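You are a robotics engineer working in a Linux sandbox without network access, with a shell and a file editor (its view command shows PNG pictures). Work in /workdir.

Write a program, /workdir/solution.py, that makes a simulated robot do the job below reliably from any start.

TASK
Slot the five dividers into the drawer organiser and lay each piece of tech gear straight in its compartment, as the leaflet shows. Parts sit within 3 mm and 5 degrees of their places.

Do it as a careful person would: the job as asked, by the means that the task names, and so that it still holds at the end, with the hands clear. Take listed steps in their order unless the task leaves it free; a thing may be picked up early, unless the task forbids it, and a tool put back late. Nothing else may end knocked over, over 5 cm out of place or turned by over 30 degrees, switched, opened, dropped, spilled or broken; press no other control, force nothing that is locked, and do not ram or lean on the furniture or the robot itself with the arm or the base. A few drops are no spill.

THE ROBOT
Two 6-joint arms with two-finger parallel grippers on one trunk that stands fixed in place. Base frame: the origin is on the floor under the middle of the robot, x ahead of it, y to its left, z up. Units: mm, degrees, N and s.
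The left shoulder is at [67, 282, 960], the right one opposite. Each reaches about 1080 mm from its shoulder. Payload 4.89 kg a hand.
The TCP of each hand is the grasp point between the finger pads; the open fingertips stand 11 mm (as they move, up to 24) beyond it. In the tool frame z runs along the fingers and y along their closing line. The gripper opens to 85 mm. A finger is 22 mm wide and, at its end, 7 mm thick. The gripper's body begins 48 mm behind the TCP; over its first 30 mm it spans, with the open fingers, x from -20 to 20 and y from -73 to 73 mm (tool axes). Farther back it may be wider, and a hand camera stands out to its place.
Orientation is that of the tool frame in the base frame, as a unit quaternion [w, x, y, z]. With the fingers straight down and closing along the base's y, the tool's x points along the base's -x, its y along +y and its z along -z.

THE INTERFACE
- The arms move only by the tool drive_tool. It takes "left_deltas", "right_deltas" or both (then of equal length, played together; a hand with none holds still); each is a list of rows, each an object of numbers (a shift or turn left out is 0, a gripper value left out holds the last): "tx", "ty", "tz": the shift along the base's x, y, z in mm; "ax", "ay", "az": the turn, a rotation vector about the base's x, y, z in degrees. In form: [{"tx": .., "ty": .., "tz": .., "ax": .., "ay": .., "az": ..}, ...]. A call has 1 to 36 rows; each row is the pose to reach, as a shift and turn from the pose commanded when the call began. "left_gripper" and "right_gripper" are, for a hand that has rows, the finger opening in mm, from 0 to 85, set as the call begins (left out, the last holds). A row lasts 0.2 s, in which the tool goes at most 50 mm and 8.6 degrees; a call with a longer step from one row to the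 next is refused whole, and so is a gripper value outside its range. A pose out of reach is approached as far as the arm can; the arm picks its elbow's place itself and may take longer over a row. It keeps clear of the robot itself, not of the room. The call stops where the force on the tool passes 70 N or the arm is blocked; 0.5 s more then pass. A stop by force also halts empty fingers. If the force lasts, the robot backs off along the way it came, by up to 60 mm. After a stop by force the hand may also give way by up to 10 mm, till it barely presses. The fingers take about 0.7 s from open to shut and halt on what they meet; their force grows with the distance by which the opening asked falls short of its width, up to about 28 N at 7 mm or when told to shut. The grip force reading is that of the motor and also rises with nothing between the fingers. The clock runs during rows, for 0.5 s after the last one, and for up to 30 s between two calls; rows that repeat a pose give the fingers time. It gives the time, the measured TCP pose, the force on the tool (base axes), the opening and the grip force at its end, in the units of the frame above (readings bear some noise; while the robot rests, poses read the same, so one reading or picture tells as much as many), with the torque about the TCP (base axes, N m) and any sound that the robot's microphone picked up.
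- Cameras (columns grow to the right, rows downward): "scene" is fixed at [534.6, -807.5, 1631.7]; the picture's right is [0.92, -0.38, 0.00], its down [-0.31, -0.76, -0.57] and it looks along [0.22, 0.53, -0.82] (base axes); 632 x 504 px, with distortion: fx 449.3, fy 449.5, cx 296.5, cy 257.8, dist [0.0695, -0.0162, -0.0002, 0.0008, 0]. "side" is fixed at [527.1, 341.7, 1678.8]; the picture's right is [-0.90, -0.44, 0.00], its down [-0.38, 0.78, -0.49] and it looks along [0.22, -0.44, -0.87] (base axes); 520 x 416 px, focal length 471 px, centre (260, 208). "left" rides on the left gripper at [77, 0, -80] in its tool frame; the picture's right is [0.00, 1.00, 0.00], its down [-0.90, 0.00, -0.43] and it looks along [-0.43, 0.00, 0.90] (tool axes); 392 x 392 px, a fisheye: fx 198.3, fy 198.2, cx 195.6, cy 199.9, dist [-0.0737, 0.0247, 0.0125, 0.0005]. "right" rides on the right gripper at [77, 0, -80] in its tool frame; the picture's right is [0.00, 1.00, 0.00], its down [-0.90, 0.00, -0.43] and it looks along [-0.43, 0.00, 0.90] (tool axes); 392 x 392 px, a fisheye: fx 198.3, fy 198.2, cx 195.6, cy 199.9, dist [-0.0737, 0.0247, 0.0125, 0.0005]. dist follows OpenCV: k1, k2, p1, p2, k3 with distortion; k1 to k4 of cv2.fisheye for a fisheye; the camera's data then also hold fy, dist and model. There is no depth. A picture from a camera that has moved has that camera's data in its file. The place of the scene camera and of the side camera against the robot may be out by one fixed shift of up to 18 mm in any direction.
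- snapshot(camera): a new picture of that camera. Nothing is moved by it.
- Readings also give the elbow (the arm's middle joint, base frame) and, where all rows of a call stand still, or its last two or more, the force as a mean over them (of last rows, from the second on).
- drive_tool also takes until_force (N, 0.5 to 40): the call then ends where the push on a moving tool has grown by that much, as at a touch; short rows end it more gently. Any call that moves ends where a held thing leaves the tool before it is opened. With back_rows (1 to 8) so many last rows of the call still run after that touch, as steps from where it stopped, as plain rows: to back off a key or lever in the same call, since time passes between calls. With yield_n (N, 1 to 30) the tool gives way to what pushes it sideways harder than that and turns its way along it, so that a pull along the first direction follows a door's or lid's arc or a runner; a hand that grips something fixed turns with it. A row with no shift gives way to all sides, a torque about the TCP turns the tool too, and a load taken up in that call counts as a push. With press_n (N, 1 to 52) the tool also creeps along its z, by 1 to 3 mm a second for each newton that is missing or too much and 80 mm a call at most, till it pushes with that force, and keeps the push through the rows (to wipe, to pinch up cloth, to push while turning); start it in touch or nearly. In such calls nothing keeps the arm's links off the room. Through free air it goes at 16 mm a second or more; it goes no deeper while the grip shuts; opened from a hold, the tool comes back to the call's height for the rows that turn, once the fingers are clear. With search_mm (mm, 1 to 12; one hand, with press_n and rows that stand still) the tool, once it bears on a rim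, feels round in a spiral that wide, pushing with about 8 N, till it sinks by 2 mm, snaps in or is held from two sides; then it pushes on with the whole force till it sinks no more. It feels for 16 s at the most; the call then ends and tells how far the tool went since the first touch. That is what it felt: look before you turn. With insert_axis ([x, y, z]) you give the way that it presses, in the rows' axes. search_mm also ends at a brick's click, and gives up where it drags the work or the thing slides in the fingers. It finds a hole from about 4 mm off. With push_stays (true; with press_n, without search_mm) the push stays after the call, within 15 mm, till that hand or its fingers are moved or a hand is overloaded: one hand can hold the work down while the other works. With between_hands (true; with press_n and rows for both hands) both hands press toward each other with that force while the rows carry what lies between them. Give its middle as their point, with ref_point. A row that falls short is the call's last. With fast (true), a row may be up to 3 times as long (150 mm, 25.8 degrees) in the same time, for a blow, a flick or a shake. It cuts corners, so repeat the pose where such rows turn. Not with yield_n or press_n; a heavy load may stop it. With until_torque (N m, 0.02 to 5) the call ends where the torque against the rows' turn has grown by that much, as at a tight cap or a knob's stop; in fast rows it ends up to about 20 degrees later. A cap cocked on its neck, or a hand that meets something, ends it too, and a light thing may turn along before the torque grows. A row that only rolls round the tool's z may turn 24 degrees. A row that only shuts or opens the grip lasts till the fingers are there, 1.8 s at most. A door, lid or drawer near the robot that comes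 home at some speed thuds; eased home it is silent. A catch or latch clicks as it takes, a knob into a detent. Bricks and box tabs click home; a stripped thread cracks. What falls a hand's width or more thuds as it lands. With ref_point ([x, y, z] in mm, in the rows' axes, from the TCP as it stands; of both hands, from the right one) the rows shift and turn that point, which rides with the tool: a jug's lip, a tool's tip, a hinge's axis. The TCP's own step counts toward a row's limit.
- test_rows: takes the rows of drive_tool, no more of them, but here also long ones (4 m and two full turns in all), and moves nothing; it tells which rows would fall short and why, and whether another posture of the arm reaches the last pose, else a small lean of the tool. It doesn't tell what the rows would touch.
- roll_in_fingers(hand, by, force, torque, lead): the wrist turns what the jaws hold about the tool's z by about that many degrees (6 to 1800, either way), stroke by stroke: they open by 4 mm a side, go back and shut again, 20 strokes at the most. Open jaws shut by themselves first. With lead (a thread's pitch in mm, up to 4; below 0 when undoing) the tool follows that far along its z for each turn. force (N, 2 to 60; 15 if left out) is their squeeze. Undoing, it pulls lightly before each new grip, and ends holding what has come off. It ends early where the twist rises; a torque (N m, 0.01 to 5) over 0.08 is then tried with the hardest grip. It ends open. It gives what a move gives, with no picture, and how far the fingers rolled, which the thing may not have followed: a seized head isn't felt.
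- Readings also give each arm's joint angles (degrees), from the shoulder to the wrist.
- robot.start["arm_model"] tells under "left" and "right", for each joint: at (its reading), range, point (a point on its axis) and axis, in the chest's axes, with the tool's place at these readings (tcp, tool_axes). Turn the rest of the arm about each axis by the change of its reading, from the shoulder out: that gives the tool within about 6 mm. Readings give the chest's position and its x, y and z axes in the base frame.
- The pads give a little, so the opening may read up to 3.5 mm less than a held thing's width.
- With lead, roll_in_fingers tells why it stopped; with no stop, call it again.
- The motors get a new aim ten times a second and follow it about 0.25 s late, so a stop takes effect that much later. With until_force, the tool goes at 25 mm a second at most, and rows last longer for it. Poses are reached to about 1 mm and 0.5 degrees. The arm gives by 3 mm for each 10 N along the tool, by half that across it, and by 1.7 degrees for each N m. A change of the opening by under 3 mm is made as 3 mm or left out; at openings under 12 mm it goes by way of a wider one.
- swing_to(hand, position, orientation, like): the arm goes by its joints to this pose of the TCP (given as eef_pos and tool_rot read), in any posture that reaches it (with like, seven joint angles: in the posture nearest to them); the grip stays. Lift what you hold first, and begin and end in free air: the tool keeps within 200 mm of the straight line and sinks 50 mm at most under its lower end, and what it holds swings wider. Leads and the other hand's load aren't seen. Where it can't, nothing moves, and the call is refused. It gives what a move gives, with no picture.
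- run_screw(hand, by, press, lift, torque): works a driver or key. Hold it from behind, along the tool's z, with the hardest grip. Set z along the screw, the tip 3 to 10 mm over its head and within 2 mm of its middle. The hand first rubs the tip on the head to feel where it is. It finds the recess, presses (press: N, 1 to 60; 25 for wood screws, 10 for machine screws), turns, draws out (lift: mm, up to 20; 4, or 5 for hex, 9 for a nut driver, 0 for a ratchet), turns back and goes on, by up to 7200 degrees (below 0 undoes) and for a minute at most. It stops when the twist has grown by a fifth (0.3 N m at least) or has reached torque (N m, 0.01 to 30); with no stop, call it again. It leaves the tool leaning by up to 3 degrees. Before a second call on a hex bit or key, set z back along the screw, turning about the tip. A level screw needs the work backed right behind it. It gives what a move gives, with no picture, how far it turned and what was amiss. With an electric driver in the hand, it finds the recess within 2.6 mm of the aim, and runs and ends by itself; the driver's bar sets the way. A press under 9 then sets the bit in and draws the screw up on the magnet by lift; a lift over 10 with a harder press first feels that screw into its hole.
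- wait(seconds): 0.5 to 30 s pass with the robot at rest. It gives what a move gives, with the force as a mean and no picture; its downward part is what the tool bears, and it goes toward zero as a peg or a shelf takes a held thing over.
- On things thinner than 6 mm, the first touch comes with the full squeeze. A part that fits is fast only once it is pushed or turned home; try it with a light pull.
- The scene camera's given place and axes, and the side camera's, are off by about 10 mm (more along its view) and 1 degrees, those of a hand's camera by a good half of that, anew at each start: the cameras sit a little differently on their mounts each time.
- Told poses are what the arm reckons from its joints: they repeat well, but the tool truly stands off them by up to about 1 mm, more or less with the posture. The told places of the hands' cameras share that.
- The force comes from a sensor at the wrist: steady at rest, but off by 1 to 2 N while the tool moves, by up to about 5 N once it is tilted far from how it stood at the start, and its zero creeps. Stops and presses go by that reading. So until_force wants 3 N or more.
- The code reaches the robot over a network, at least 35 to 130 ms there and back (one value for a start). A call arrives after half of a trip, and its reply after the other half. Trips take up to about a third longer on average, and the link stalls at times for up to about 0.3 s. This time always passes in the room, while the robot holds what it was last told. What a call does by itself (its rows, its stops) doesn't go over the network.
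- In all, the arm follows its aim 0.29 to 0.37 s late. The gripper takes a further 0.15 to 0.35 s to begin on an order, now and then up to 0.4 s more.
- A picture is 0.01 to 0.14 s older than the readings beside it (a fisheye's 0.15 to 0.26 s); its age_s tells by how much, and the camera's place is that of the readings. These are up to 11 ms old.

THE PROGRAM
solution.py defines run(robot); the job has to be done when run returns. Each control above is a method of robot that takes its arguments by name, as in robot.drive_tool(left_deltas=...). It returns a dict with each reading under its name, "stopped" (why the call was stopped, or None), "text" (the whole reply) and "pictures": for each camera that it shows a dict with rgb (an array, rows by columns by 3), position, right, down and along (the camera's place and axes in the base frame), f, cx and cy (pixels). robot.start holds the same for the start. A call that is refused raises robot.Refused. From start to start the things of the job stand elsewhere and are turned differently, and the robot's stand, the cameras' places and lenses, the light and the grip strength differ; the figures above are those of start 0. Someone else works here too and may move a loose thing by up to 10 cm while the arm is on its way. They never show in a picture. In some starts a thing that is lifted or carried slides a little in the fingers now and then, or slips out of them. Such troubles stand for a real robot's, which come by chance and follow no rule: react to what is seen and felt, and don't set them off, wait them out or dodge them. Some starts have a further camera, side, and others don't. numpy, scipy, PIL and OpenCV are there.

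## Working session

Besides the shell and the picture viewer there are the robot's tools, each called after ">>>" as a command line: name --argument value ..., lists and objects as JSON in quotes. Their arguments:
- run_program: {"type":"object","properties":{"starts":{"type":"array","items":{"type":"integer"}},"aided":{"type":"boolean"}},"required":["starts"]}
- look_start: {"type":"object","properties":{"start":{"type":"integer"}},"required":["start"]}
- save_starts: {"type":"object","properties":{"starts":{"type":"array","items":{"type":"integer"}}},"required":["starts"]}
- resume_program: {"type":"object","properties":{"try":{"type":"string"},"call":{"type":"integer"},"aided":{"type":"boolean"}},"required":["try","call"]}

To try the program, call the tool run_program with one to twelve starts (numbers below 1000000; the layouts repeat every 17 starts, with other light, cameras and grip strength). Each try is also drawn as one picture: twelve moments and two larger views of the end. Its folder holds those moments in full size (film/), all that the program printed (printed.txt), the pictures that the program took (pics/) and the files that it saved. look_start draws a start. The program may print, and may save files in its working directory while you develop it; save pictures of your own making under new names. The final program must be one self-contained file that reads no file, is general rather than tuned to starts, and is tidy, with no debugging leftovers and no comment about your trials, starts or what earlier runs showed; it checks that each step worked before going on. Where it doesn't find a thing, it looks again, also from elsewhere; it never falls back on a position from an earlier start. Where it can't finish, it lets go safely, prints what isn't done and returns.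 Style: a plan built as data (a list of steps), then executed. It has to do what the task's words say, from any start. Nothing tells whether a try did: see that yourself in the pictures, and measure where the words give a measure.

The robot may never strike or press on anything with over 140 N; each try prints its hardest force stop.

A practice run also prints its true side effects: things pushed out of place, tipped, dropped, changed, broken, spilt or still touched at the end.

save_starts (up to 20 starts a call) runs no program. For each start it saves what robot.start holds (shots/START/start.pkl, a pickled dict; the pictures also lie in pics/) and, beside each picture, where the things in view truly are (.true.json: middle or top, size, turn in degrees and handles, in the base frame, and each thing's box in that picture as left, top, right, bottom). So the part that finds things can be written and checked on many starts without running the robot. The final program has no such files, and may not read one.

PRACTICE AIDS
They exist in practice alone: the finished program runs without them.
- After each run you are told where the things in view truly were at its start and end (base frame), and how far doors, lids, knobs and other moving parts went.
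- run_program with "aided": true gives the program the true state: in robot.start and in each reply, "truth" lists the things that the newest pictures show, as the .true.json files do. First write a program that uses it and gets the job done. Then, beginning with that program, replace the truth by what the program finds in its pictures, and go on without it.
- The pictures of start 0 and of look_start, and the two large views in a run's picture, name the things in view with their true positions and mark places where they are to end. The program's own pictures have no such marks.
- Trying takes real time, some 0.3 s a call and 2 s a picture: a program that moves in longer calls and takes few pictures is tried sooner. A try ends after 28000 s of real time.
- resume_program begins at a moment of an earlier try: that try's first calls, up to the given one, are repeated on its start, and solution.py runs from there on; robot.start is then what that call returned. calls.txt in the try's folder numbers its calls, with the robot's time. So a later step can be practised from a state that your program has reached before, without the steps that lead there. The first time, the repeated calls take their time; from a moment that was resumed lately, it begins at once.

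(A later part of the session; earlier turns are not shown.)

```bash
cd /workdir && cat parts/d_arm.py parts/e_finding.py parts/e_hunting.py
```

```text
# ---------------------------------------------------------------- moving an arm

def split(axes):
    """The yaw and the lean (a level rotation vector) of the tool's axes."""
    across = np.cross(-UP, axes[:, 2])
    lean = unit(across) * np.degrees(np.arctan2(np.linalg.norm(across), -axes[2, 2]))
    return Frame(R=turn(*-lean) @ axes @ DOWN).yaw, lean


class Arm:
    """One arm with its gripper and camera."""

    def __init__(self, robot, name):
        self.robot, self.name = robot, name
        self.side = 1 if name == "left" else -1
        self.mount, self.bias, self.load = Frame(), Frame(), None
        self.read(robot.start)
        self.aim, self.asked = self.pose, self.opening
        model = robot.start["arm_model"][name]
        base, shoulder, _, elbow, wrist, bend, flange = np.array(model["point"])
        normal, hand = unit(np.array(model["axis"][1])), np.array(model["tool_axes"][2])
        links = np.diff([shoulder, elbow, wrist], axis=0)
        self.base = base + robot.start["chest position"]
        self.stretch = np.linalg.norm(np.cross(links, normal), axis=1).sum()
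        self.sidestep = (bend - base) @ normal
        self.wrist_link = np.linalg.norm(np.cross(flange - bend, hand))
        self.hand_length = (model["tcp"] - bend) @ hand

    def read(self, reply):
        w, *xyz = reply[self.name + "_tool_rot"]
        self.pose = self.bias @ Frame(reply[self.name + "_eef_pos"], Rotation.from_quat([*xyz, w]).as_matrix())
        self.opening = reply[self.name + "_gripper_width"]
        self.reply = reply

    def correct(self, bias):
        """From now on, takes every pose that the arm tells as moved by the bias."""
        self.bias, self.pose, self.aim, self.base = bias, bias @ self.pose, bias @ self.aim, bias(self.base)

    def outline(self):
        """Points all over the hand and what it holds, in the tool's axes."""
        hand = gripper_points(round(self.opening))
        return np.r_[hand, self.load] if self.load is not None else hand

    def posture(self, pose):
        """The heading of the arm, the length it has to spare, and the wrist's roll for a pose."""
        wrist = pose.p - self.hand_length * pose.R[:, 2] - self.base
        heading = np.arctan2(wrist[1], wrist[0]) - np.arcsin(self.sidestep / np.hypot(*wrist[:2]))
        normal = np.array([-np.sin(heading), np.cos(heading), 0])
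        link = unit(np.cross(pose.R[:, 2], normal))
        spare = self.stretch - np.linalg.norm(wrist - self.wrist_link * link - self.sidestep * normal)
        return np.degrees(heading), spare, np.degrees(np.arccos(np.clip(-link @ pose.R[:, 0], -1, 1)))

    def reaches(self, *poses):
        return all(spare > 5 and roll < 166 for _, spare, roll in map(self.posture, poses))

    def within(self, pose):
        """The pose, drawn towards the arm's base as far as its reach demands."""
        back = unit((self.base - pose.p) * [1, 1, 0])
        while self.posture(pose)[1] < 8:
            pose = pose.shifted(4 * back)
        return pose

    def viewpoint(self, spot, height, yaw):
        """The upright pose that has the camera at this height over the spot."""
        return self.within(Frame(spot + height * UP, tool_axes(yaw)) @ Frame(-CAMERA_IN_TOOL.p))

    def line(self, start, goal, speed=1.0):
        """The poses of the rows from start to goal; the wrist rolls the way that its range allows."""
        (yaw0, lean0), (yaw1, lean1) = split(start.R), split(goal.R)
        heading0, heading1 = self.posture(start)[0], self.posture(goal)[0]
        yaw0, yaw1 = heading0 + wrap(yaw0 - heading0), heading1 + wrap(yaw1 - heading1)
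        swing = np.hypot(yaw1 - yaw0, np.linalg.norm(lean1 - lean0))
        count = int(np.ceil(max(np.linalg.norm(goal.p - start.p) / 40, swing / 6.5, 1e-3) / speed))
        return [Frame(start.p + f * (goal.p - start.p),
                      turn(*lean0 + f * (lean1 - lean0)) @ turn(z=yaw0 + f * (yaw1 - yaw0)) @ DOWN)
                for f in np.arange(1, count + 1) / count]

    def drive(self, poses, opening=None, **options):
        """Runs one call through the poses. Gives the reason if it stopped early."""
        steps = [np.array([pose.p - self.aim.p, rotvec(pose.R @ self.aim.R.T)]) @ self.bias.R for pose in poses]
        rows = [dict(zip(("tx", "ty", "tz", "ax", "ay", "az"), step.ravel().tolist())) for step in steps]
        if opening is not None:
            options[self.name + "_gripper"] = self.asked = float(np.clip(opening, 0, 85))
        reply = self.robot.drive_tool(**{self.name + "_deltas": rows}, **options)
        self.read(reply)
        start, goal, stopped = self.aim, poses[-1], reply["stopped"]
        lost = self.load is not None and (self.opening < self.asked + 1.5 or "left the tool" in (stopped or ""))
        if stopped and "row's line" in stopped:
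            way = unit(goal.p - start.p)
            self.aim = start.shifted(way * ((self.pose.p - start.p) @ way))
        elif stopped or not self.reaches(goal) and np.linalg.norm(self.pose.p - goal.p) > 3:
            self.aim = self.pose
        else:
            self.aim = goal
        if lost:
            self.load = None
            raise Setback("it slipped out of the fingers")
        return stopped

    def move(self, *goals, speed=1.0, opening=None, rest=2):
        """Goes through the goals in straight lines and comes to rest. Gives the reason of a stop."""
        poses = []
        for goal in goals:
            poses += self.line(poses[-1] if poses else self.aim, goal, speed)
        for first in range(0, len(poses), 22):
            last = first + 22 >= len(poses)
            stopped = self.drive(poses[first:first + 22] + poses[-1:] * (rest * last), opening)
            opening = None
            if stopped:
                return stopped
        if rest:
            # Stops leave the commanded pose a little unsure; at rest, the measured one tells it best.
            self.aim = Frame(0.6 * self.aim.p + 0.4 * self.pose.p, turn(*0.4 * rotvec(self.pose.R @ self.aim.R.T)) @ self.aim.R)
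        return None

    def go(self, *goals, **options):
        """A move through free air."""
        stopped = self.move(*goals, **options)
        if stopped:
            raise Setback(f"the {self.name} arm was stopped: {stopped}")

    def feel(self, goal, force):
        """Goes slowly towards the goal till the push has grown by force. Tells whether it stopped."""
        return bool(self.drive(self.line(self.aim, goal, 0.07)[:36], until_force=force))

    def set_fingers(self, opening):
        self.drive([self.aim] * 6, opening)

    def withdraw(self, opening, distance=50):
        """Lets go and backs off along the fingers."""
        self.load = None
        self.set_fingers(opening)
        self.move(self.within(self.aim @ Frame([0, 0, -distance])), speed=0.3)

    def look(self, tray):
        return View(self.robot.snapshot(camera=self.name)["pictures"][self.name], self, tray)

# ---------------------------------------------------------------- finding the gear

def likeness(tints, tint):
    """How like one tint the tints are, from 0 to 1."""
    along = tints @ unit(np.array(tint))
    aside = np.linalg.norm(tints, axis=-1) ** 2 - along ** 2
    strength = np.tanh(1.3 * np.maximum(along, 0) / np.linalg.norm(tint))
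    return strength * np.exp(-aside / (0.06 + 0.4 * np.abs(along)) ** 2)


class Map:
    """What the views show, from above, of a level rectangle round a centre."""
    STEP, YAWS = 3.0, range(0, 180, 10)

    def __init__(self, views, centre, reach, height):
        xs, ys = (np.arange(-r, r, self.STEP) for r in reach)
        self.grid = centre + np.stack(np.meshgrid(xs, ys, [0], indexing="ij"), -1)[:, :, 0]
        points = self.grid + height * UP
        shown = np.array([view.shows(points) for view in views], np.float32)
        self.weights = shown / np.maximum(shown.sum(0), 1)
        self.tints = np.array([view.tints(view.pixels(points)) for view in views])
        colours = np.array([lookup(cv2.GaussianBlur(view.rgb, (0, 0), 0.8), view.pixels(points)) for view in views])
        dx, dy = np.gradient(colours, axis=(1, 2))
        slopes = [np.linalg.norm(dx * np.cos(a) + dy * np.sin(a), axis=-1) for a in np.radians(self.YAWS)]
        clear = np.tanh(np.maximum(slopes - np.roll(slopes, 9, 0), 0) / 10)
        self.edges = [cv2.dilate((way * self.weights).sum(0), np.ones((2, 2))) for way in clear]

    def blobs(self, thing):
        """The likeliest poses of the thing, by the colour and the four edges of its top."""
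        def mean(layer, area):
            return cv2.filter2D(layer, -1, area / area.sum())

        offsets = np.moveaxis(np.mgrid[-22:23, -22:23], 0, -1) * self.STEP
        match, merits = (likeness(self.tints, thing.tint) * self.weights).sum(0), []
        for k, yaw in enumerate(self.YAWS):
            local = offsets @ turn(z=yaw)[:2, :2]
            beyond = np.concatenate([local, -local], -1) - np.tile(thing.size[:2], 2) / 2
            gap, side = beyond.max(-1), beyond.argmax(-1)
            edges = [mean(self.edges[(k + 9 * n) % 18], (np.abs(gap + 0.5) < 1.8) & (side == n)) for n in range(4)]
            colour = mean(match, gap < -3) - mean(match, (gap > 8) & (gap < 17))
            merits.append((colour + np.min(edges, 0) + np.mean(edges, 0)) / 3)
        best, which = np.max(merits, 0), np.argmax(merits, 0)
        peaks = np.argwhere((best == cv2.dilate(best, np.ones((17, 17)))) & (best > max(0.25, 0.6 * best.max())))
        peaks = sorted(map(tuple, peaks), key=lambda peak: -best[peak])[:4]
        return [Frame(self.grid[peak], turn(z=self.YAWS[which[peak]])) for peak in peaks]


def mark_strength(thing, views, pose):
    """How clearly the thing's mark shows where this pose would have it, from -1 to 1."""
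    middle, run, aside, weights = map(np.array, thing.mark)
    lines = middle + np.linspace(-1, 1, 9)[:, None] * run + np.array([0, -1, 1])[:, None, None] * aside
    levels = [lookup(view.rgb, view.pixels(pose(lines))).mean(1) @ weights
              for view in views if view.shows(pose(lines[0])).all()]
    return np.tanh(np.sum(np.reshape(levels, (-1, 3)) @ [1, -0.5, -0.5]) / max(len(levels), 1) / 25)


def colour_fill(thing, views, pose):
    """How far the thing's colour fills its outline, from 0 to 1."""
    points = pose(thing.middle + (thing.bulk.points[::3] - thing.middle) * np.array([0.3, 0.55, 0.8])[:, None, None])
    return np.mean([likeness(view.tints(view.pixels(points)), thing.tint).mean() for view in views
                    if view.shows(points[0]).mean() > 0.5] or 0)


def clutter(thing, views, pose):
    """How far other colours than the table's lie round the thing's outline, from 0 to 1."""
    shares = []
    for view in views:
        _, pixels, normals, _ = view.edges(thing.shape, view.camera.inverse() @ pose)
        if len(pixels) > 30:
            middle = view.pixels(pose(thing.middle))
            outer = view.tints(middle + (pixels - middle) * 1.15 + 4 * normals)
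            shares.append(np.tanh((outer[:, :2] ** 2).sum(1) / 0.05).mean())
    return np.mean(shares or 1)


def pinpoint(thing, views, guess, reach, yaws, screens=()):
    """The thing's pose near a guess, the right way round, and how well the views bear it out (0 to 1)."""
    def fit(start, near):
        start = search(thing.shape, views, start, near, 1.5, range(-4, 5, 2), screens=screens)
        return settle(thing.shape, views, start, screens=screens)

    pose, share = fit(search(thing.shape, views, guess, reach, 3, yaws, screens=screens), 3)
    if not thing.mark:
        return pose, share
    fits = [(pose, share), fit(pose @ flat(0, 0, thing.period / 2), 7.5)]
    fits = [(pose, share * (0.6 + 0.4 * mark_strength(thing, views, pose))) for pose, share in fits]
    return max(fits, key=lambda fit: fit[1])


def candidates(things, views, centre, reach):
    """(merit, thing, pose) for whatever looks like one of the things within reach (x, y) of the centre."""
    low, high = (Map(views, centre, reach, height) for height in (19, 35))
    found = []
    for thing in things:
        outline = thing.shape.edges(300 * UP)[0]
        sway = 18 if thing.size[0] > 80 else 90
        yaws = [yaw + flip for yaw in range(-sway, sway + 1, 6) for flip in range(0, thing.period, 180)]
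        for guess in (high if outline[:, 2].mean() > 27 else low).blobs(thing):
            pose, belief = pinpoint(thing, views, guess, 12, yaws)
            found.append((belief + 0.6 * (colour_fill(thing, views, pose) - clutter(thing, views, pose)), thing, pose))
    return [candidate for candidate in found if candidate[0] > 0.55]


def assign(found):
    """Gives each thing its best candidate that no other thing has a better claim to."""
    poses = {}
    for _, thing, pose in sorted(found, key=lambda candidate: -candidate[0]):
        taken = any(other.bulk.depth(there.inverse()(pose.p + 10 * UP)) < 8 for other, there in poses.items())
        if thing not in poses and not taken:
            poses[thing] = pose
    return poses


# ---------------------------------------------------------------- finding a thing in any attitude

def top_pattern(thing, view, pose):
    """The fine detail on the thing's top, and which parts of it the view shows."""
    xs, ys = (np.arange(8 - size / 2, size / 2 - 7.5) for size in thing.size[:2])
    points = pose(np.stack(np.meshgrid(xs, ys, thing.size[2]), -1)[:, :, 0])
    colours = lookup(view.rgb, view.pixels(points))
    facing = unit(view.camera.p - points) @ pose.R[:, 2]
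    detail = cv2.GaussianBlur(colours, (0, 0), 1) - cv2.GaussianBlur(colours, (0, 0), 3.5)
    return detail, (view.shows(points) & (facing > 0.3))[:, :, None]


def face_strength(thing, views, pose):
    """From -1 to 1, how clearly the pattern remembered from the thing's top shows; 0 if that side is hidden."""
    if thing.face is None:
        return 0
    strengths = []
    for detail, shown in (top_pattern(thing, view, pose) for view in views):
        if shown.mean() > 0.6:
            powers = [np.mean(shown * a * b) for a, b in ((detail, thing.face), (detail,) * 2, (thing.face,) * 2)]
            strengths.append(powers[0] / np.sqrt(powers[1] * powers[2] + 0.01))
    return np.tanh(4 * (max(strengths) - 0.33)) if strengths else 0


def attitudes():
    """Rotations in steps of some 15 degrees, but for those that a half turn of a box would repeat."""
    ups = [up for up in itertools.product(range(-3, 4), range(4), range(4)) if 3 in np.abs(up)]
    return [turn(z=yaw) @ Rotation.align_vectors([UP], [up])[0].as_matrix() for up in ups for yaw in range(0, 360, 15)]


def rummage(shape, size, tint, views, centre, reach):
    """The likeliest poses, in any attitude, of a shape of this size and tint within reach of the centre."""
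    def index(points):
        return (points / 3).round().astype(np.int32) @ [len(xs) * len(zs), len(zs), 1]

    half = np.linalg.norm(size) / 2 + 6
    xs, zs = np.arange(-reach - half, reach + half, 3), np.arange(-6, 2 * half + 50, 3)
    grid = centre + np.stack(np.meshgrid(xs, xs, zs, indexing="ij"), -1).reshape(-1, 3)
    volumes, colour, seen = [], 0, 1e-6
    for view in views:
        pixels = view.pixels(grid)
        inside = view.inside(pixels)
        maps = view.edge_maps(shape, 3.5 * view.focal[0] / np.linalg.norm(view.camera.p - centre))
        volumes.append(np.uint8([np.where(inside, 255 * lookup(layer, pixels), 60) for layer in maps[:8]]))
        colour, seen = colour + likeness(view.tints(pixels), tint) * inside, seen + inside
    colour = np.float32(colour / seen)
    steps = range(-reach, reach + 1, 6)
    places = centre + np.array(list(itertools.product(steps, steps, range(0, 49, 6))))
    starts, middle, found = index(places - grid[0]), size[2] / 2 * UP, []
    core = middle + np.array(list(itertools.product((-0.4, -0.2, 0, 0.2, 0.4), (-0.3, 0.3), (-0.25, 0.25)))) * size
    corners = block(*size).corners
    for axes in attitudes():
        pose = Frame(-axes @ middle + np.abs(axes[2]) @ size / 2 * UP, axes)
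        fill = colour[index(pose(core))[:, None] + starts].mean(0)
        likely, marks = np.flatnonzero(fill >= 0.6 * fill.max()), []
        for view, volume in zip(views, volumes):
            points, _, normals, lengths = view.edges(shape, view.camera.inverse() @ pose.shifted(centre))
            if len(points):
                some = np.searchsorted(lengths.cumsum(), np.linspace(0, 0.999, 24) * lengths.sum())
                offsets = ways(normals[some]) % 8 * len(grid) + index(pose(points[some]))
                marks.append(volume.ravel()[offsets[:, None] + starts[likely]])
        if marks:
            merits = np.vstack(marks).mean(0) / 255 + 0.5 * fill[likely] + 0.03 * (np.abs(axes[2]).max() > 0.999)
            found.append((merits.max(), pose.shifted(places[likely[merits.argmax()]])))
    poses = []
    for _, pose in sorted(found, key=lambda candidate: -candidate[0]):
        apart = [np.linalg.norm(pose(corners)[:, None] - other(corners), axis=-1).min(1).mean() for other in poses]
        if len(poses) < 16 and min(apart, default=99) > 8:
            poses.append(pose)
    return poses


def refit(shape, views, guess, middle, screens, spreads=(6, 6, 6, 10, 10, 10)):
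    """The pose in any attitude near the guess that fits the views best, and the share of edges that it explains."""
    cameras, pivot = [view.camera.inverse() for view in views], guess(middle)
    x, share, length = align(shape, views, lambda x: [camera @ about(pivot, nudge(x)) @ guess for camera in cameras],
                             spreads, (5, 4, 3, 2, 1.5, 1.5), screens)
    return about(pivot, nudge(x)) @ guess, share * (length > 40)


def divider_guesses(divider, views, centre, reach):
    """Finds pieces of a divider and tries all of it at every shift along each."""
    piece, half = Solid(block(72, 4, 28).corners), divider.size[0] / 2
    piece.keep(np.abs(piece.tangents[:, 0]) > 0.5)
    shifts, guesses = np.arange(30 - half, half - 30, 3)[:, None] * [1, 0, 0], []
    for guess in rummage(Shape([piece]), (72, 4, 28), divider.tint, views, centre, reach):
        pose = refit(Shape([piece]), views, guess, divider.middle, (), (0.1 + 6 * (1 - np.abs(guess.R[:, 0]))).tolist() + [8] * 3)[0]
        merits = 0
        for view in views:
            points, _, normals, _ = view.edges(Shape([divider.bulk]), view.camera.inverse() @ pose)
            column, row = np.clip(view.pixels(pose(points + shifts[:, None])).round().astype(int), 0, len(view.rgb) - 1).T
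            merits = merits + view.edge_maps(divider.shape, 2)[ways(normals)[:, None], row, column].sum(0)
        guesses.append(pose @ Frame(shifts[np.argmax(merits)]))
    return guesses


def best_pose(thing, views, guesses, scene):
    """Of the poses near the guesses, turned over in every way, the one that the views bear out best, and how well."""
    def judge(guess, *spreads):
        screens = [(solid, frame) for solid, frame in scene.obstacles if clearance(guess(thing.skin[::9]), [(solid, frame)]) < 15]
        pose, share = refit(thing.shape, views, guess, thing.middle, screens, *spreads)
        gap = clearance(pose(thing.skin), scene.obstacles + scene.grounds)
        signs = [face_strength(thing, views, pose @ flat(0, 0, yaw)) for yaw in (0, 180)]
        marks = 0.15 * max(signs) + (0.15 * mark_strength(thing, views, pose) if thing.mark else 0)
        merit = share + 0.4 * colour_fill(thing, views, pose) + marks - 0.04 * np.clip(abs(gap) - 2, 0, 8)
        LOG("      ", f"{merit:.2f} share {share:.2f} fill {colour_fill(thing, views, pose):.2f} marks {marks:.2f} gap {gap:.1f}", pose(thing.middle).round(), pose.R[2].round(2), round(pose.yaw), bool(spreads), level=2)
        return merit + 0.02 * pose.R[2, 2] + 0.06 * bool(spreads), pose

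    def best(fits, count):
        return sorted(fits, key=lambda fit: -fit[0])[:count]

    flips = [about(thing.middle, Frame(R=axes)) for axes in CUBE_TURNS if np.abs(thing.size @ np.abs(axes) - thing.size).max() < 8]
    fits = best([judge(pose @ flip) for _, pose in best(map(judge, guesses), 3) for flip in flips], 4)
    fits += [judge(pose, (6, 6, 1e-4, 1e-4, 1e-4, 10)) for pose in [laid_flat(thing, pose, scene) for _, pose in fits] if pose]
    merit, pose = best(fits, 1)[0]
    return pose, merit


def laid_flat(thing, pose, scene):
    """The pose that rests squarely on the table or on the organiser's floor, if this one nearly does."""
    lying = thing.lying(pose)[0]
    rest = pose @ lying
    ground = max(frame.p[2] + solid.corners[:, 2].max() for solid, frame in scene.grounds
                 if solid.depth(frame.inverse()(rest.p) * [1, 1, 0]) < 1)
    if rest.R[2, 2] > 0.93 and abs(rest.p[2] - ground) < 4:
        return flat(*pose(thing.middle)[:2], rest.yaw, ground) @ lying.inverse()
    return None
```

```bash
cd /workdir && cat parts/f_grasps.py parts/g_job.py
```

```text
# ---------------------------------------------------------------- choosing how to move a thing

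FINGER_ENDS = np.array([(x, y, tip_length(0)) for x in range(-11, 12) for y in (-7, 0, 7)])


@dataclass
class Scene:
    """Lists of (solid, frame): the hand must keep off the obstacles and grounds, and should off the fences."""
    obstacles: list
    grounds: list
    fences: list


@dataclass
class Grasp:
    """take and hold are the tool's pose in the thing's frame: as the fingers close, and once it is lifted."""
    cost: float
    take: Frame
    hold: Frame
    width: float
    arm: Arm = None
    opening: float = None


@dataclass
class Move:
    """A thing is taken by the first grasp and set down at the goal by the last; two hands pass it at the meeting."""
    cost: float
    grasps: list
    goal: Frame
    meeting: Frame = None


def tool_on(grip, yaw, pitch, roll):
    """The tool's pose in a thing's frame with the pads on the grip and no fingertip below its height."""
    x, y, width, height = grip
    tip = tip_length(width)
    pads = Frame([x, y, 0], tool_axes(yaw, pitch, roll)) @ Frame([0, 0, 11 - tip])
    corners = pads([(a, b * (width / 2 + 5), tip) for a in (-11, 11) for b in (-1, 1)])
    return pads.shifted((height - corners[:, 2].min()) * UP)


def leaning(grips, pitches, rolls, frame=Frame()):
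    """The grasps, plainest first, at a list of (cost, grip, yaw) with the tool leaning in every way."""
    return sorted((Grasp(cost + (pitch / 22) ** 2 + abs(pitch) / 40 + abs(roll) / 2.5,
                         frame @ tool_on(grip, yaw + flip, pitch, roll), frame @ tool_on(grip, yaw + flip, pitch, 0), grip[2])
                   for cost, grip, yaw in grips for flip in (0, 180) for pitch in pitches for roll in rolls),
                  key=lambda grasp: grasp.cost)


@lru_cache(maxsize=None)
def upright_grasps(thing):
    """The grasps with which the thing can be set down the right way up."""
    x, y, width, height = thing.grip
    length, _, top = thing.size
    shifts = np.linspace(-1, 1, 9 if thing.crest else 3) if thing.play else [0]
    grips = [(abs(shift) * 1.5, (x + shift * thing.play, y, width, height), 0) for shift in shifts]
    if not thing.crest:
        grips.append((2.5, (x, y, width, (height + top - 9) / 2), 0))
    if length < 70:
        grips += [(4 * (length > width) + abs(shift) / 4, (0, y + shift, length, height), 90) for shift in (0, -4, 4)]
    return leaning(grips, (-45, -30, -20, -10, 0, 10, 20, 30, 45), (-16, -12, -8, -4, 0, 4, 8, 12, 16))


def lying_grasps(thing):
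    """Grasps from above on the thing as it lies now."""
    def grip_at(axes, along, height):
        frame = lying @ Frame(R=axes)
        pad = [(along + x, 0, height + z) for x in (-9, 0, 9) for z in (1, 2, 8, 15)]
        spans = np.hstack([solid.span(frame([along, -1e4, height]), frame(pad)) for solid in thing.body])
        ys = (spans[:, spans[0] < spans[1]] - 1) * 1e4
        return (*axes[:2] @ [along, (ys.max() + ys.min()) / 2, 0], np.ptp(ys), height) if ys.size else None

    lying, size = thing.lying(thing.pose)
    heights = (-5, 0.8) if size[2] < 10 else (max(4, size[2] - 45), max(size[2] - 26, size[2] / 2 - 2), size[2] - 5.5)
    grips = [(abs(shift) + rank ** 3, grip_at(turn(z=yaw), shift * min(span / 3, 72), height), yaw)
             for yaw, span in ((0, size[0]), (90, size[1])) for shift in (-1, -0.5, 0, 0.5, 1)
             for rank, height in enumerate(heights)]
    return leaning([way for way in grips if way[1] and way[1][2] < 70], range(-45, 46, 15), (-12, 0, 12), lying)


def crowding(gap):
    return max(0, 5 - gap) ** 2 / 6 if gap > 0.2 else np.inf


def taking(grasp, arm, thing, scene):
    """The grasp as this arm would make it on the thing where it lies, or None."""
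    tool = thing.pose @ grasp.take
    if tool.R[2, 2] > -0.55 or not arm.reaches(tool, tool.shifted(35 * UP)) \
            or hand_clearance(tool, grasp.width, scene.grounds) < 0.2:
        return None
    obstacles = scene.obstacles + [(solid, thing.pose) for solid in thing.body]
    slant = 14 * abs(grasp.take.R[:, 1] @ grasp.hold.R[:, 2])
    cost, _, opening = min((crowding(hand_clearance(tool, opening, obstacles)), -opening, opening)
                           for opening in np.minimum(grasp.width + slant + np.array([4, 7, 10, 14]), 85))
    cost += max(0, -hand_clearance(tool, opening, scene.fences)) / 15 + arm.posture(tool)[2] / 600
    cost += 8 * max(0, tool.R[2, 2] - grasp.take.R[2, 2])
    cost += 3 * sum(np.linalg.norm(tool.p - other.p) < 6 and abs(tool.R[:, 1] @ other.R[:, 1]) > 0.99 for other in thing.failures)
    return replace(grasp, cost=grasp.cost + cost, arm=arm, opening=opening) if cost < np.inf else None


def leaving(grasp, arm, goal, scene):
    """The cost of setting a thing down at the goal with this grasp."""
    tool = goal @ grasp.hold
    if tool.R[2, 2] > -0.55 or not arm.reaches(tool, tool.shifted(45 * UP)) \
            or hand_clearance(tool, grasp.width, scene.grounds) < 0.2:
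        return np.inf
    return arm.posture(tool)[2] / 600 + crowding(hand_clearance(tool, grasp.width + 3, scene.obstacles)) / 3


def best_carry(arm, thing, grasps, goals, scene, limit=np.inf):
    """The cheapest move of one arm to one of a list of (cost, goal), or None if none costs less than the limit."""
    best = None
    for grasp in grasps if goals else ():
        if grasp.cost + goals[0][0] >= limit:
            break
        grasp = taking(grasp, arm, thing, scene)
        for extra, goal in goals if grasp else ():
            cost = grasp.cost + extra
            if cost < limit and (cost := cost + leaving(grasp, arm, goal, scene)) < limit:
                best, limit = Move(cost, [grasp], goal), cost
    return best


def meeting_place(thing, first, second, spot):
    """A pose over the spot in which two hands can hold the thing at once by these grasps, or None."""
    ahead, across = first.hold.R[:, 2] + second.hold.R[:, 2], (second.hold.R[:, 2] - first.hold.R[:, 2]) * first.arm.side
    if not -0.7 < first.hold.R[:, 2] @ second.hold.R[:, 2] < 0.3:
        return None
    for (still, opening), (moving, room) in itertools.permutations(((first.hold, first.width), (second.hold, second.width))):
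        obstacles = [(solid, still) for solid in gripper_solids(round(opening))]
        if any(hand_clearance(moving @ Frame([0, 0, -back]), min(room + wider, 85), obstacles) < 5
               for back, wider in ((0, 0), (0, 20), (30, 20))):
            return None
    for lean in (0, 20, 40, -15):
        axes = turn(y=-lean) @ np.array([np.cross(unit(ahead), unit(across)), unit(across), -unit(ahead)])
        meeting = Frame(spot - axes @ (first.hold.p + second.hold.p) / 2, axes)
        meeting = meeting.shifted((spot[2] + 120 - meeting(thing.skin)[:, 2].min()) * UP)
        if all(grasp.arm.reaches(meeting @ grasp.hold) for grasp in (first, second)):
            return meeting
    return None


def best_exchange(giver, taker, thing, grasps, goals, scene, spot, limit=np.inf):
    """The cheapest move in which one hand passes the thing to the other, or None if none costs less than the limit."""
    firsts = list(itertools.islice(filter(None, (taking(grasp, giver, thing, scene) for grasp in grasps)), 200))
    seconds = [(grasp.cost + extra + leaving(grasp, taker, goal, scene), replace(grasp, arm=taker, opening=min(grasp.width + 20, 85)), goal)
               for grasp in (upright_grasps(thing) if firsts else ()) if np.allclose(grasp.take.R, grasp.hold.R)
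               for extra, goal in goals]
    seconds = {id(grasp.hold): (cost, grasp, goal) for cost, grasp, goal in sorted(seconds, key=lambda way: -way[0])}
    moves = [Move(first.cost + cost, [first, second], goal) for first in firsts for cost, second, goal in seconds.values()]
    for move in sorted(moves, key=lambda move: move.cost):
        if move.cost >= limit:
            break
        move.meeting = meeting_place(thing, *move.grasps, spot)
        if move.meeting:
            return move
    return None


def rake_pose(arm, thing, way, shift, scene):
    """Where shut, leaning fingers bear on the thing's far top edge so as to draw it along a level way, or None."""
    frame = flat(*thing.pose(thing.middle)[:2], np.degrees(np.arctan2(way[1], way[0])))
    skin = frame.inverse()(thing.pose(thing.skin))
    far, top = skin[np.abs(skin[:, 1] - shift) < 12, 0].min(), skin[:, 2].max()
    own = [(solid, thing.pose) for solid in thing.body]
    for overhang, lean, flip in itertools.product((5, 3, 1, -1, -3), (26, 14), (1, -1)):
        tool = frame @ Frame([far - overhang, shift, top], turn(y=-lean) @ tool_axes(90 - 90 * flip))
        tool = tool @ Frame([-11 * flip, 0, -tip_length(0)])
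        sinks = np.arange(0, 14, 0.5)
        sink = next((z for z in sinks if clearance(tool.shifted(-z * UP)(FINGER_ENDS), own) < 0), None)
        if sink and arm.reaches(tool, tool.shifted(30 * UP)) and hand_clearance(tool.shifted(-sink * UP), 0, scene.obstacles) > 0.6:
            return tool.shifted(-sink * UP)
    return None


# ---------------------------------------------------------------- what is where

CRUISE = 56         # the hand and its load travel at least this high over the table

# A view is (x, y, height, yaw) of the camera, in some frame on the table.
TRAY_VIEWS = [(0, 0, 320, -75), (-60, 0, 330, 0), (0, 0, 320, 75)]
CALIBRATION_VIEWS = [(20, 0, 250, -150), TRAY_VIEWS[0], (0, -110, 230, 0), (-20, 110, 230, 0), *TRAY_VIEWS[1:], (20, 0, 250, 150),
                     (-30, 130, 165, 80), (30, 130, 165, -100), (30, -130, 165, -100), (-30, -130, 165, 80)]
RACK_VIEWS = [(0, -40, 226, 150), (-50, 60, 226, 0), (-30, -120, 196, 0)]
SURVEY_VIEWS = [(0, 330, 290, 90), (160, 330, 290, 90), (60, 330, 290, 0)]
SECOND_SURVEY_VIEWS = [(-40, 280, 240, 0), (-20, 430, 240, 0), (130, 420, 240, 60), (190, 290, 240, 120)]
CHECK_VIEWS = [(0, 45, 175, -85), (0, -45, 175, 85)]
HUNT_VIEWS = [(-20, 90, 225, -90), (0, 0, 260, 0), (-90, 0, 225, 0), (-20, -90, 225, 90), (50, 0, 225, 120)]


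class Table:
    """What is known of the things on the table, and the steps that find it out."""

    def __init__(self, robot):
        self.right, self.left = self.arms = Arm(robot, "right"), Arm(robot, "left")
        self.dividers, self.gear = dividers(), gear()
        self.tray = self.rack = self.leaflet = self.busy = None
        self.sightings = []

    def known(self, but=None):
        return [thing for thing in self.dividers + self.gear if thing.pose and thing is not but]

    def in_tray(self, pose):
        return TRAY.solids[0].depth(self.tray.inverse()(pose.p) * [1, 1, 0]) < 0.1

    def scene(self, but):
        """All that is in the way of a hand that moves one thing. Nothing is known of the table beyond the gear."""
        fixed = ((TRAY_WALLS, self.tray), (RACK_PARTS, self.rack), ([LEAFLET_STAND], self.leaflet))
        edge = min([thing.pose.p[1] for thing in self.known()] + [self.tray.p[1] - 400])
        return Scene([(solid, frame) for solids, frame in fixed for solid in solids]
                     + [(thing.bulk, thing.pose) for thing in self.known(but)],
                     [(solid, self.tray) for solid in GROUNDS] + [(RACK_PARTS[1], self.rack)],
                     [(box((0, 2000), (-300, -60), (0, 130), 1000), flat(0, edge, 0, TABLE))])

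    def discount(self, views, but):
        for view in views:
            view.discount([(Shape(TRAY_WALLS), self.tray), (Shape(RACK_PARTS), self.rack)]
                          + [(thing.shape, thing.pose) for thing in self.known(but)])

    # ---- getting about

    def use(self, arm):
        """Parks the other arm, so that this one has the table to itself."""
        if self.busy is not arm:
            self.park(self.left if arm is self.right else self.right)
            self.busy = arm

    def park(self, arm):
        self.travel(arm, Frame([500, arm.side * 500, TABLE + 250], tool_axes(0)), 120)

    def travel(self, arm, goal, height=CRUISE, **options):
        """Rises, crosses the table, round the leaflet if need be, and comes down to the goal."""
        def raised(pose):
            return arm.within(pose.shifted(max(0, top - pose(outline)[:, 2].min()) * UP))

        top = max([TABLE + height] + [thing.pose(thing.skin)[:, 2].max() + 10 for thing in self.known()])
        outline, speed = arm.outline(), 1 if arm.load is None else 0.7
        route = [raised(arm.aim), raised(goal)]
        leaflet = [(LEAFLET_STAND, self.leaflet)] if self.leaflet else []
        if any(clearance(pose(outline), leaflet) < 12 for pose in arm.line(*route)[:-1]):
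            lane = self.leaflet.p[0] - 200
            route[1:1] = [pose.shifted([min(0, lane - pose.p[0]), 0, 0]) for pose in route]
        crossing = [raised(pose) for start, end in zip(route, route[1:]) for pose in arm.line(start, end, 0.99 * speed)]
        arm.go(route[0], route[0], *crossing, route[-1], goal, **options)

    def views(self, arm, origin, places):
        """The pictures from a list of views, or from as near to them as the arm gets."""
        self.use(arm)
        views = []
        for x, y, height, yaw in places:
            spot, yaw = origin([x, y, 0]), origin.yaw + yaw
            heading = arm.posture(arm.viewpoint(spot, height, yaw))[0]
            pose = arm.viewpoint(spot, height, heading + np.clip(wrap(yaw - heading), -160, 160))
            self.travel(arm, pose, opening=85 if arm.load is None else None)
            views.append(arm.look(self.tray))
        return views

    # ---- finding the organiser and the rack

    def find_tray(self, arm):
        """Roughly where the organiser stands."""
        origin = Frame(self.tray.p if self.tray else (730, -160, TABLE))
        for x, y in ((-50, 0), (-50, -100), (-50, 100), (-110, 0)):
            view, = self.views(arm, origin, [(x, y, 320, 0)])
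            guess = search(TRAY, [view], origin @ flat(x + 50, y), (104, 168), 8, range(-24, 25, 3), range(-27, 28, 9))
            camera = view.camera.inverse()
            if align(TRAY, [view], lambda x: [camera @ guess @ nudge(x)], (9, 9, 9, 2, 2, 2), (6, 4, 3, 2))[1] > 0.65:
                return guess.at_height(origin.p[2])
        raise Trouble("the organiser wasn't found")

    def feel_floor(self, arm, tray):
        """The organiser's frame, at the height at which the shut fingers feel its floor."""
        over = Frame(tray([-50, 110 * arm.side, 90]), tool_axes(0))
        arm.go(arm.within(over.shifted(70 * UP)), over, over.shifted(-35 * UP), opening=0)
        for _ in range(3):
            felt = arm.feel(over.shifted(-78 * UP), 4)
            level = arm.pose.p[2] - tip_length(0) - FLOOR
            if felt and abs(level - TABLE) < 4:
                arm.go(over, rest=0)
                return tray.at_height(level)
        raise Trouble("the organiser's floor wasn't felt")

    def take_bearings(self, arm):
        """Calibrates the hand's camera on the organiser's rim, and makes both arms agree on where that stands."""
        for _ in range(3):
            TAG("calibrate")
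            guess = self.feel_floor(arm, self.find_tray(arm))
            heading = arm.posture(Frame(guess.p, DOWN))[0]
            views = self.views(arm, guess, [(x, y + 30 * arm.side, z, heading + yaw) for x, y, z, yaw in CALIBRATION_VIEWS])
            mount, tray, share = calibrate(TRAY, views, guess)
            LOG(arm.name, mount.p.round(2), rotvec(mount.R).round(2), tray.p.round(2), round(tray.yaw, 2), share)
            if share > 0.8:
                arm.mount, self.tray = mount, self.tray or tray
                if offset(tray, self.tray)[0] < 5:
                    return arm.correct(self.tray @ tray.inverse())
                self.follow_tray(self.right)
        raise Trouble(f"the {arm.name} camera couldn't be calibrated")

    def follow_tray(self, arm):
        """Finds the organiser anew; all that is in it has moved along."""
        TAG("tray")
        guess = self.find_tray(arm)
        views = self.views(arm, guess, TRAY_VIEWS)
        tray, share = settle(TRAY, views, search(TRAY, views, guess, 30, 3, range(-4, 5)), (4, 3, 2, 1.5, 1.5))
        LOG("  TRAY", (self.tray.inverse() @ tray).p.round(1), round((self.tray.inverse() @ tray).yaw, 2), round(share, 2))
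        if share < 0.6:
            raise Setback("the organiser wasn't seen clearly")
        for thing in self.known():
            if self.in_tray(thing.pose):
                thing.pose = tray @ self.tray.inverse() @ thing.pose
        self.tray = tray

    def tray_in(self, views):
        """Where the views show the organiser, or None if that isn't where it was."""
        tray, share = settle(TRAY, views, self.tray, (4, 3, 2, 1.5))
        LOG("  tray", (self.tray.inverse() @ tray).p.round(1), round((self.tray.inverse() @ tray).yaw, 2), round(share, 2))
        shift, angle = offset(tray, self.tray)
        return tray if share > 0.6 and shift + 2 * angle < (1.7 if views[1:] else 3) else None

    def find_rack(self):
        """Finds the rack by the dividers that still stand in it, and gives the views."""
        TAG("rack")
        racked = [divider for divider in self.dividers if divider.slot]
        tops = Shape([Solid(divider.slot(strip.corners), 2.5) for divider in racked for strip in divider.crest.solids], WOOD)
        views, guess = [], self.rack or self.tray @ flat(160, 0, -90, FLOOR)
        for aside in (0, -80, 80):
            views += self.views(self.right, guess @ flat(aside, -abs(aside) / 2, 90), RACK_VIEWS)
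            reach = 130, abs(aside) + (12 if self.rack else 32)
            rack, share = settle(tops, views, search(tops, views, guess, reach, 4, range(-12, 13, 2)), (4, 3, 2, 1.5))
            LOG("rack", (guess.inverse() @ rack).p.round(1), round((guess.inverse() @ rack).yaw, 2), round(share, 2))
            if share > 0.75:
                self.rack = rack
                for divider in racked:
                    divider.pose = rack @ divider.slot
                return views
        for divider in racked if self.rack else ():
            divider.slot, divider.last, divider.pose = None, self.rack(divider.slot.p), None
        raise Setback("the rack wasn't found")

    def find_leaflet(self):
        """Finds the rack, and the leaflet that stands behind it."""
        views = self.find_rack()
        screens = [(divider.bulk, divider.pose) for divider in self.dividers]
        guess = search(LEAFLET, views, flat(990, self.tray.p[1], 0, self.tray.p[2]), (40, 150), 5, (-3, 0, 3), screens=screens)
        self.leaflet, share = settle(LEAFLET, views, guess, (6, 4, 3, 2), screens)
        LOG("leaflet", self.leaflet.p.round(1), round(self.leaflet.yaw, 2), share)

    # ---- finding the loose things

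    def survey(self, arm, places):
        """Looks on the arm's side of the organiser for the gear, unless all is found."""
        if not all(thing.pose for thing in self.gear):
            TAG("survey")
            views = self.views(arm, self.tray, [(x, y * arm.side, z, yaw * arm.side) for x, y, z, yaw in places])
            self.sightings += candidates(self.gear, views, self.tray([110, arm.side * 370, 0]), (270, 210))
            poses = assign(self.sightings)
            for thing in self.gear:
                thing.pose, thing.last = poses.get(thing), self.tray.p
            LOG("survey", [thing.name for thing in self.gear if not thing.pose], [ERR(thing, thing.pose, 3) for thing in poses])

    def sight(self, thing, grasp):
        """Looks straight down on a piece of gear that stands on the table."""
        TAG("top " + thing.name)
        arm, before = grasp.arm, thing.pose
        yaw, heading = split((before @ grasp.take).R)[0], arm.posture(before @ grasp.take)[0]
        if np.linalg.norm((arm.viewpoint(before.p, 170, yaw) @ CAMERA_IN_TOOL).p[:2] - before.p[:2]) > 15:
            yaw = heading + np.copysign(140, wrap(yaw - heading))
        view, = self.views(arm, Frame(before.p), [(0, 0, 170, yaw)])
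        pose, belief = pinpoint(thing, [view], before, 12, range(-9, 10, 3))
        LOG("  sight", (before.inverse() @ pose).p.round(1), round((before.inverse() @ pose).yaw, 1), round(belief, 2), round(colour_fill(thing, [view], pose), 2), "truth", ERR(thing, pose))
        NOTE(pose=(pose.p, pose.R))
        if belief < 0.45:
            raise Setback("it isn't where it was")
        thing.pose = pose
        if thing.face is None:
            thing.face = np.multiply(*top_pattern(thing, view, pose))

    def miss(self, thing):
        """How far the thing lies from its place, as a share of what the task allows."""
        if not thing.pose or not thing.upright or abs(thing.pose.p[2] - self.tray.p[2] - FLOOR) > 1:
            return np.inf
        shift, angle = offset(thing.pose, self.tray @ thing.place, thing.period)
        return max(shift / 3, angle / 5)

    def inspect(self, thing, arm):
        """Measures a thing in the organiser against the rim in the same pictures, from more sides if it seems off."""
        for places in (CHECK_VIEWS, CHECK_VIEWS + HUNT_VIEWS):
            TAG("check " + thing.name)
            views = self.views(arm, thing.pose, places)
            tray = self.tray_in(views)
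            if not tray:
                self.follow_tray(arm)
            guess = (tray or self.tray) @ self.tray.inverse() @ thing.pose
            pose, belief = settle(thing.crest, views, guess) if thing.crest else \
                pinpoint(thing, views, guess, 6, (-4, 0, 4), self.scene(thing).obstacles)
            NOTE(pose=(guess.p, guess.R))
            LOG("  check", len(views), (self.tray @ thing.place).inverse()((thing.pose @ guess.inverse() @ pose).p)[:2].round(1), round(wrap((thing.pose @ guess.inverse() @ pose).yaw - (self.tray @ thing.place).yaw, thing.period), 1), round(belief, 2), "truth", MISS(thing))
            if belief > 0.45:
                thing.pose = thing.pose @ guess.inverse() @ pose
                if tray and self.miss(thing) < 0.5:
                    return
        if belief <= 0.45:
            raise Setback("it doesn't lie as it was put")

    def hunt(self, thing):
        """Finds a thing in whatever attitude it lies, looking first where it was last."""
        spots = [self.tray([x, y, 0]) for x in (-30, 170) for y in range(-450, 451, 180)]
        for spot in [np.r_[thing.last[:2], self.tray.p[2]], *sorted(spots, key=lambda spot: np.linalg.norm(spot - thing.last))]:
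            arm = min(self.arms, key=lambda arm: np.linalg.norm(arm.base - spot))
            TAG("lost " + thing.name)
            views = self.views(arm, Frame([min(spot[0], self.leaflet.p[0] - 90), *spot[1:]]), HUNT_VIEWS)
            NOTE(at=(spot, np.eye(3)), world=[(t.name, t.pose.p, t.pose.R) for t in self.known()], rack=(self.rack.p, self.rack.R), leaflet=(self.leaflet.p, self.leaflet.R))
            if np.linalg.norm(spot - self.tray.p) < 260 and not self.tray_in(views):
                self.follow_tray(arm)
            self.discount(views, thing)
            guesses = divider_guesses(thing, views, spot, 108) if thing.crest else \
                rummage(thing.shape, thing.size, thing.tint, views, spot, 108)
            pose, merit = best_pose(thing, views, guesses, self.scene(thing))
            LOG("  hunt", spot.round(), "->", self.tray.inverse()(pose(thing.middle)).round(1), pose.R[2].round(2), round(pose.yaw), "merit", round(merit, 2), "truth", ERR(thing, pose))
            if merit > 0.7:
                thing.pose = pose
                return
        raise Trouble("it wasn't found")
```

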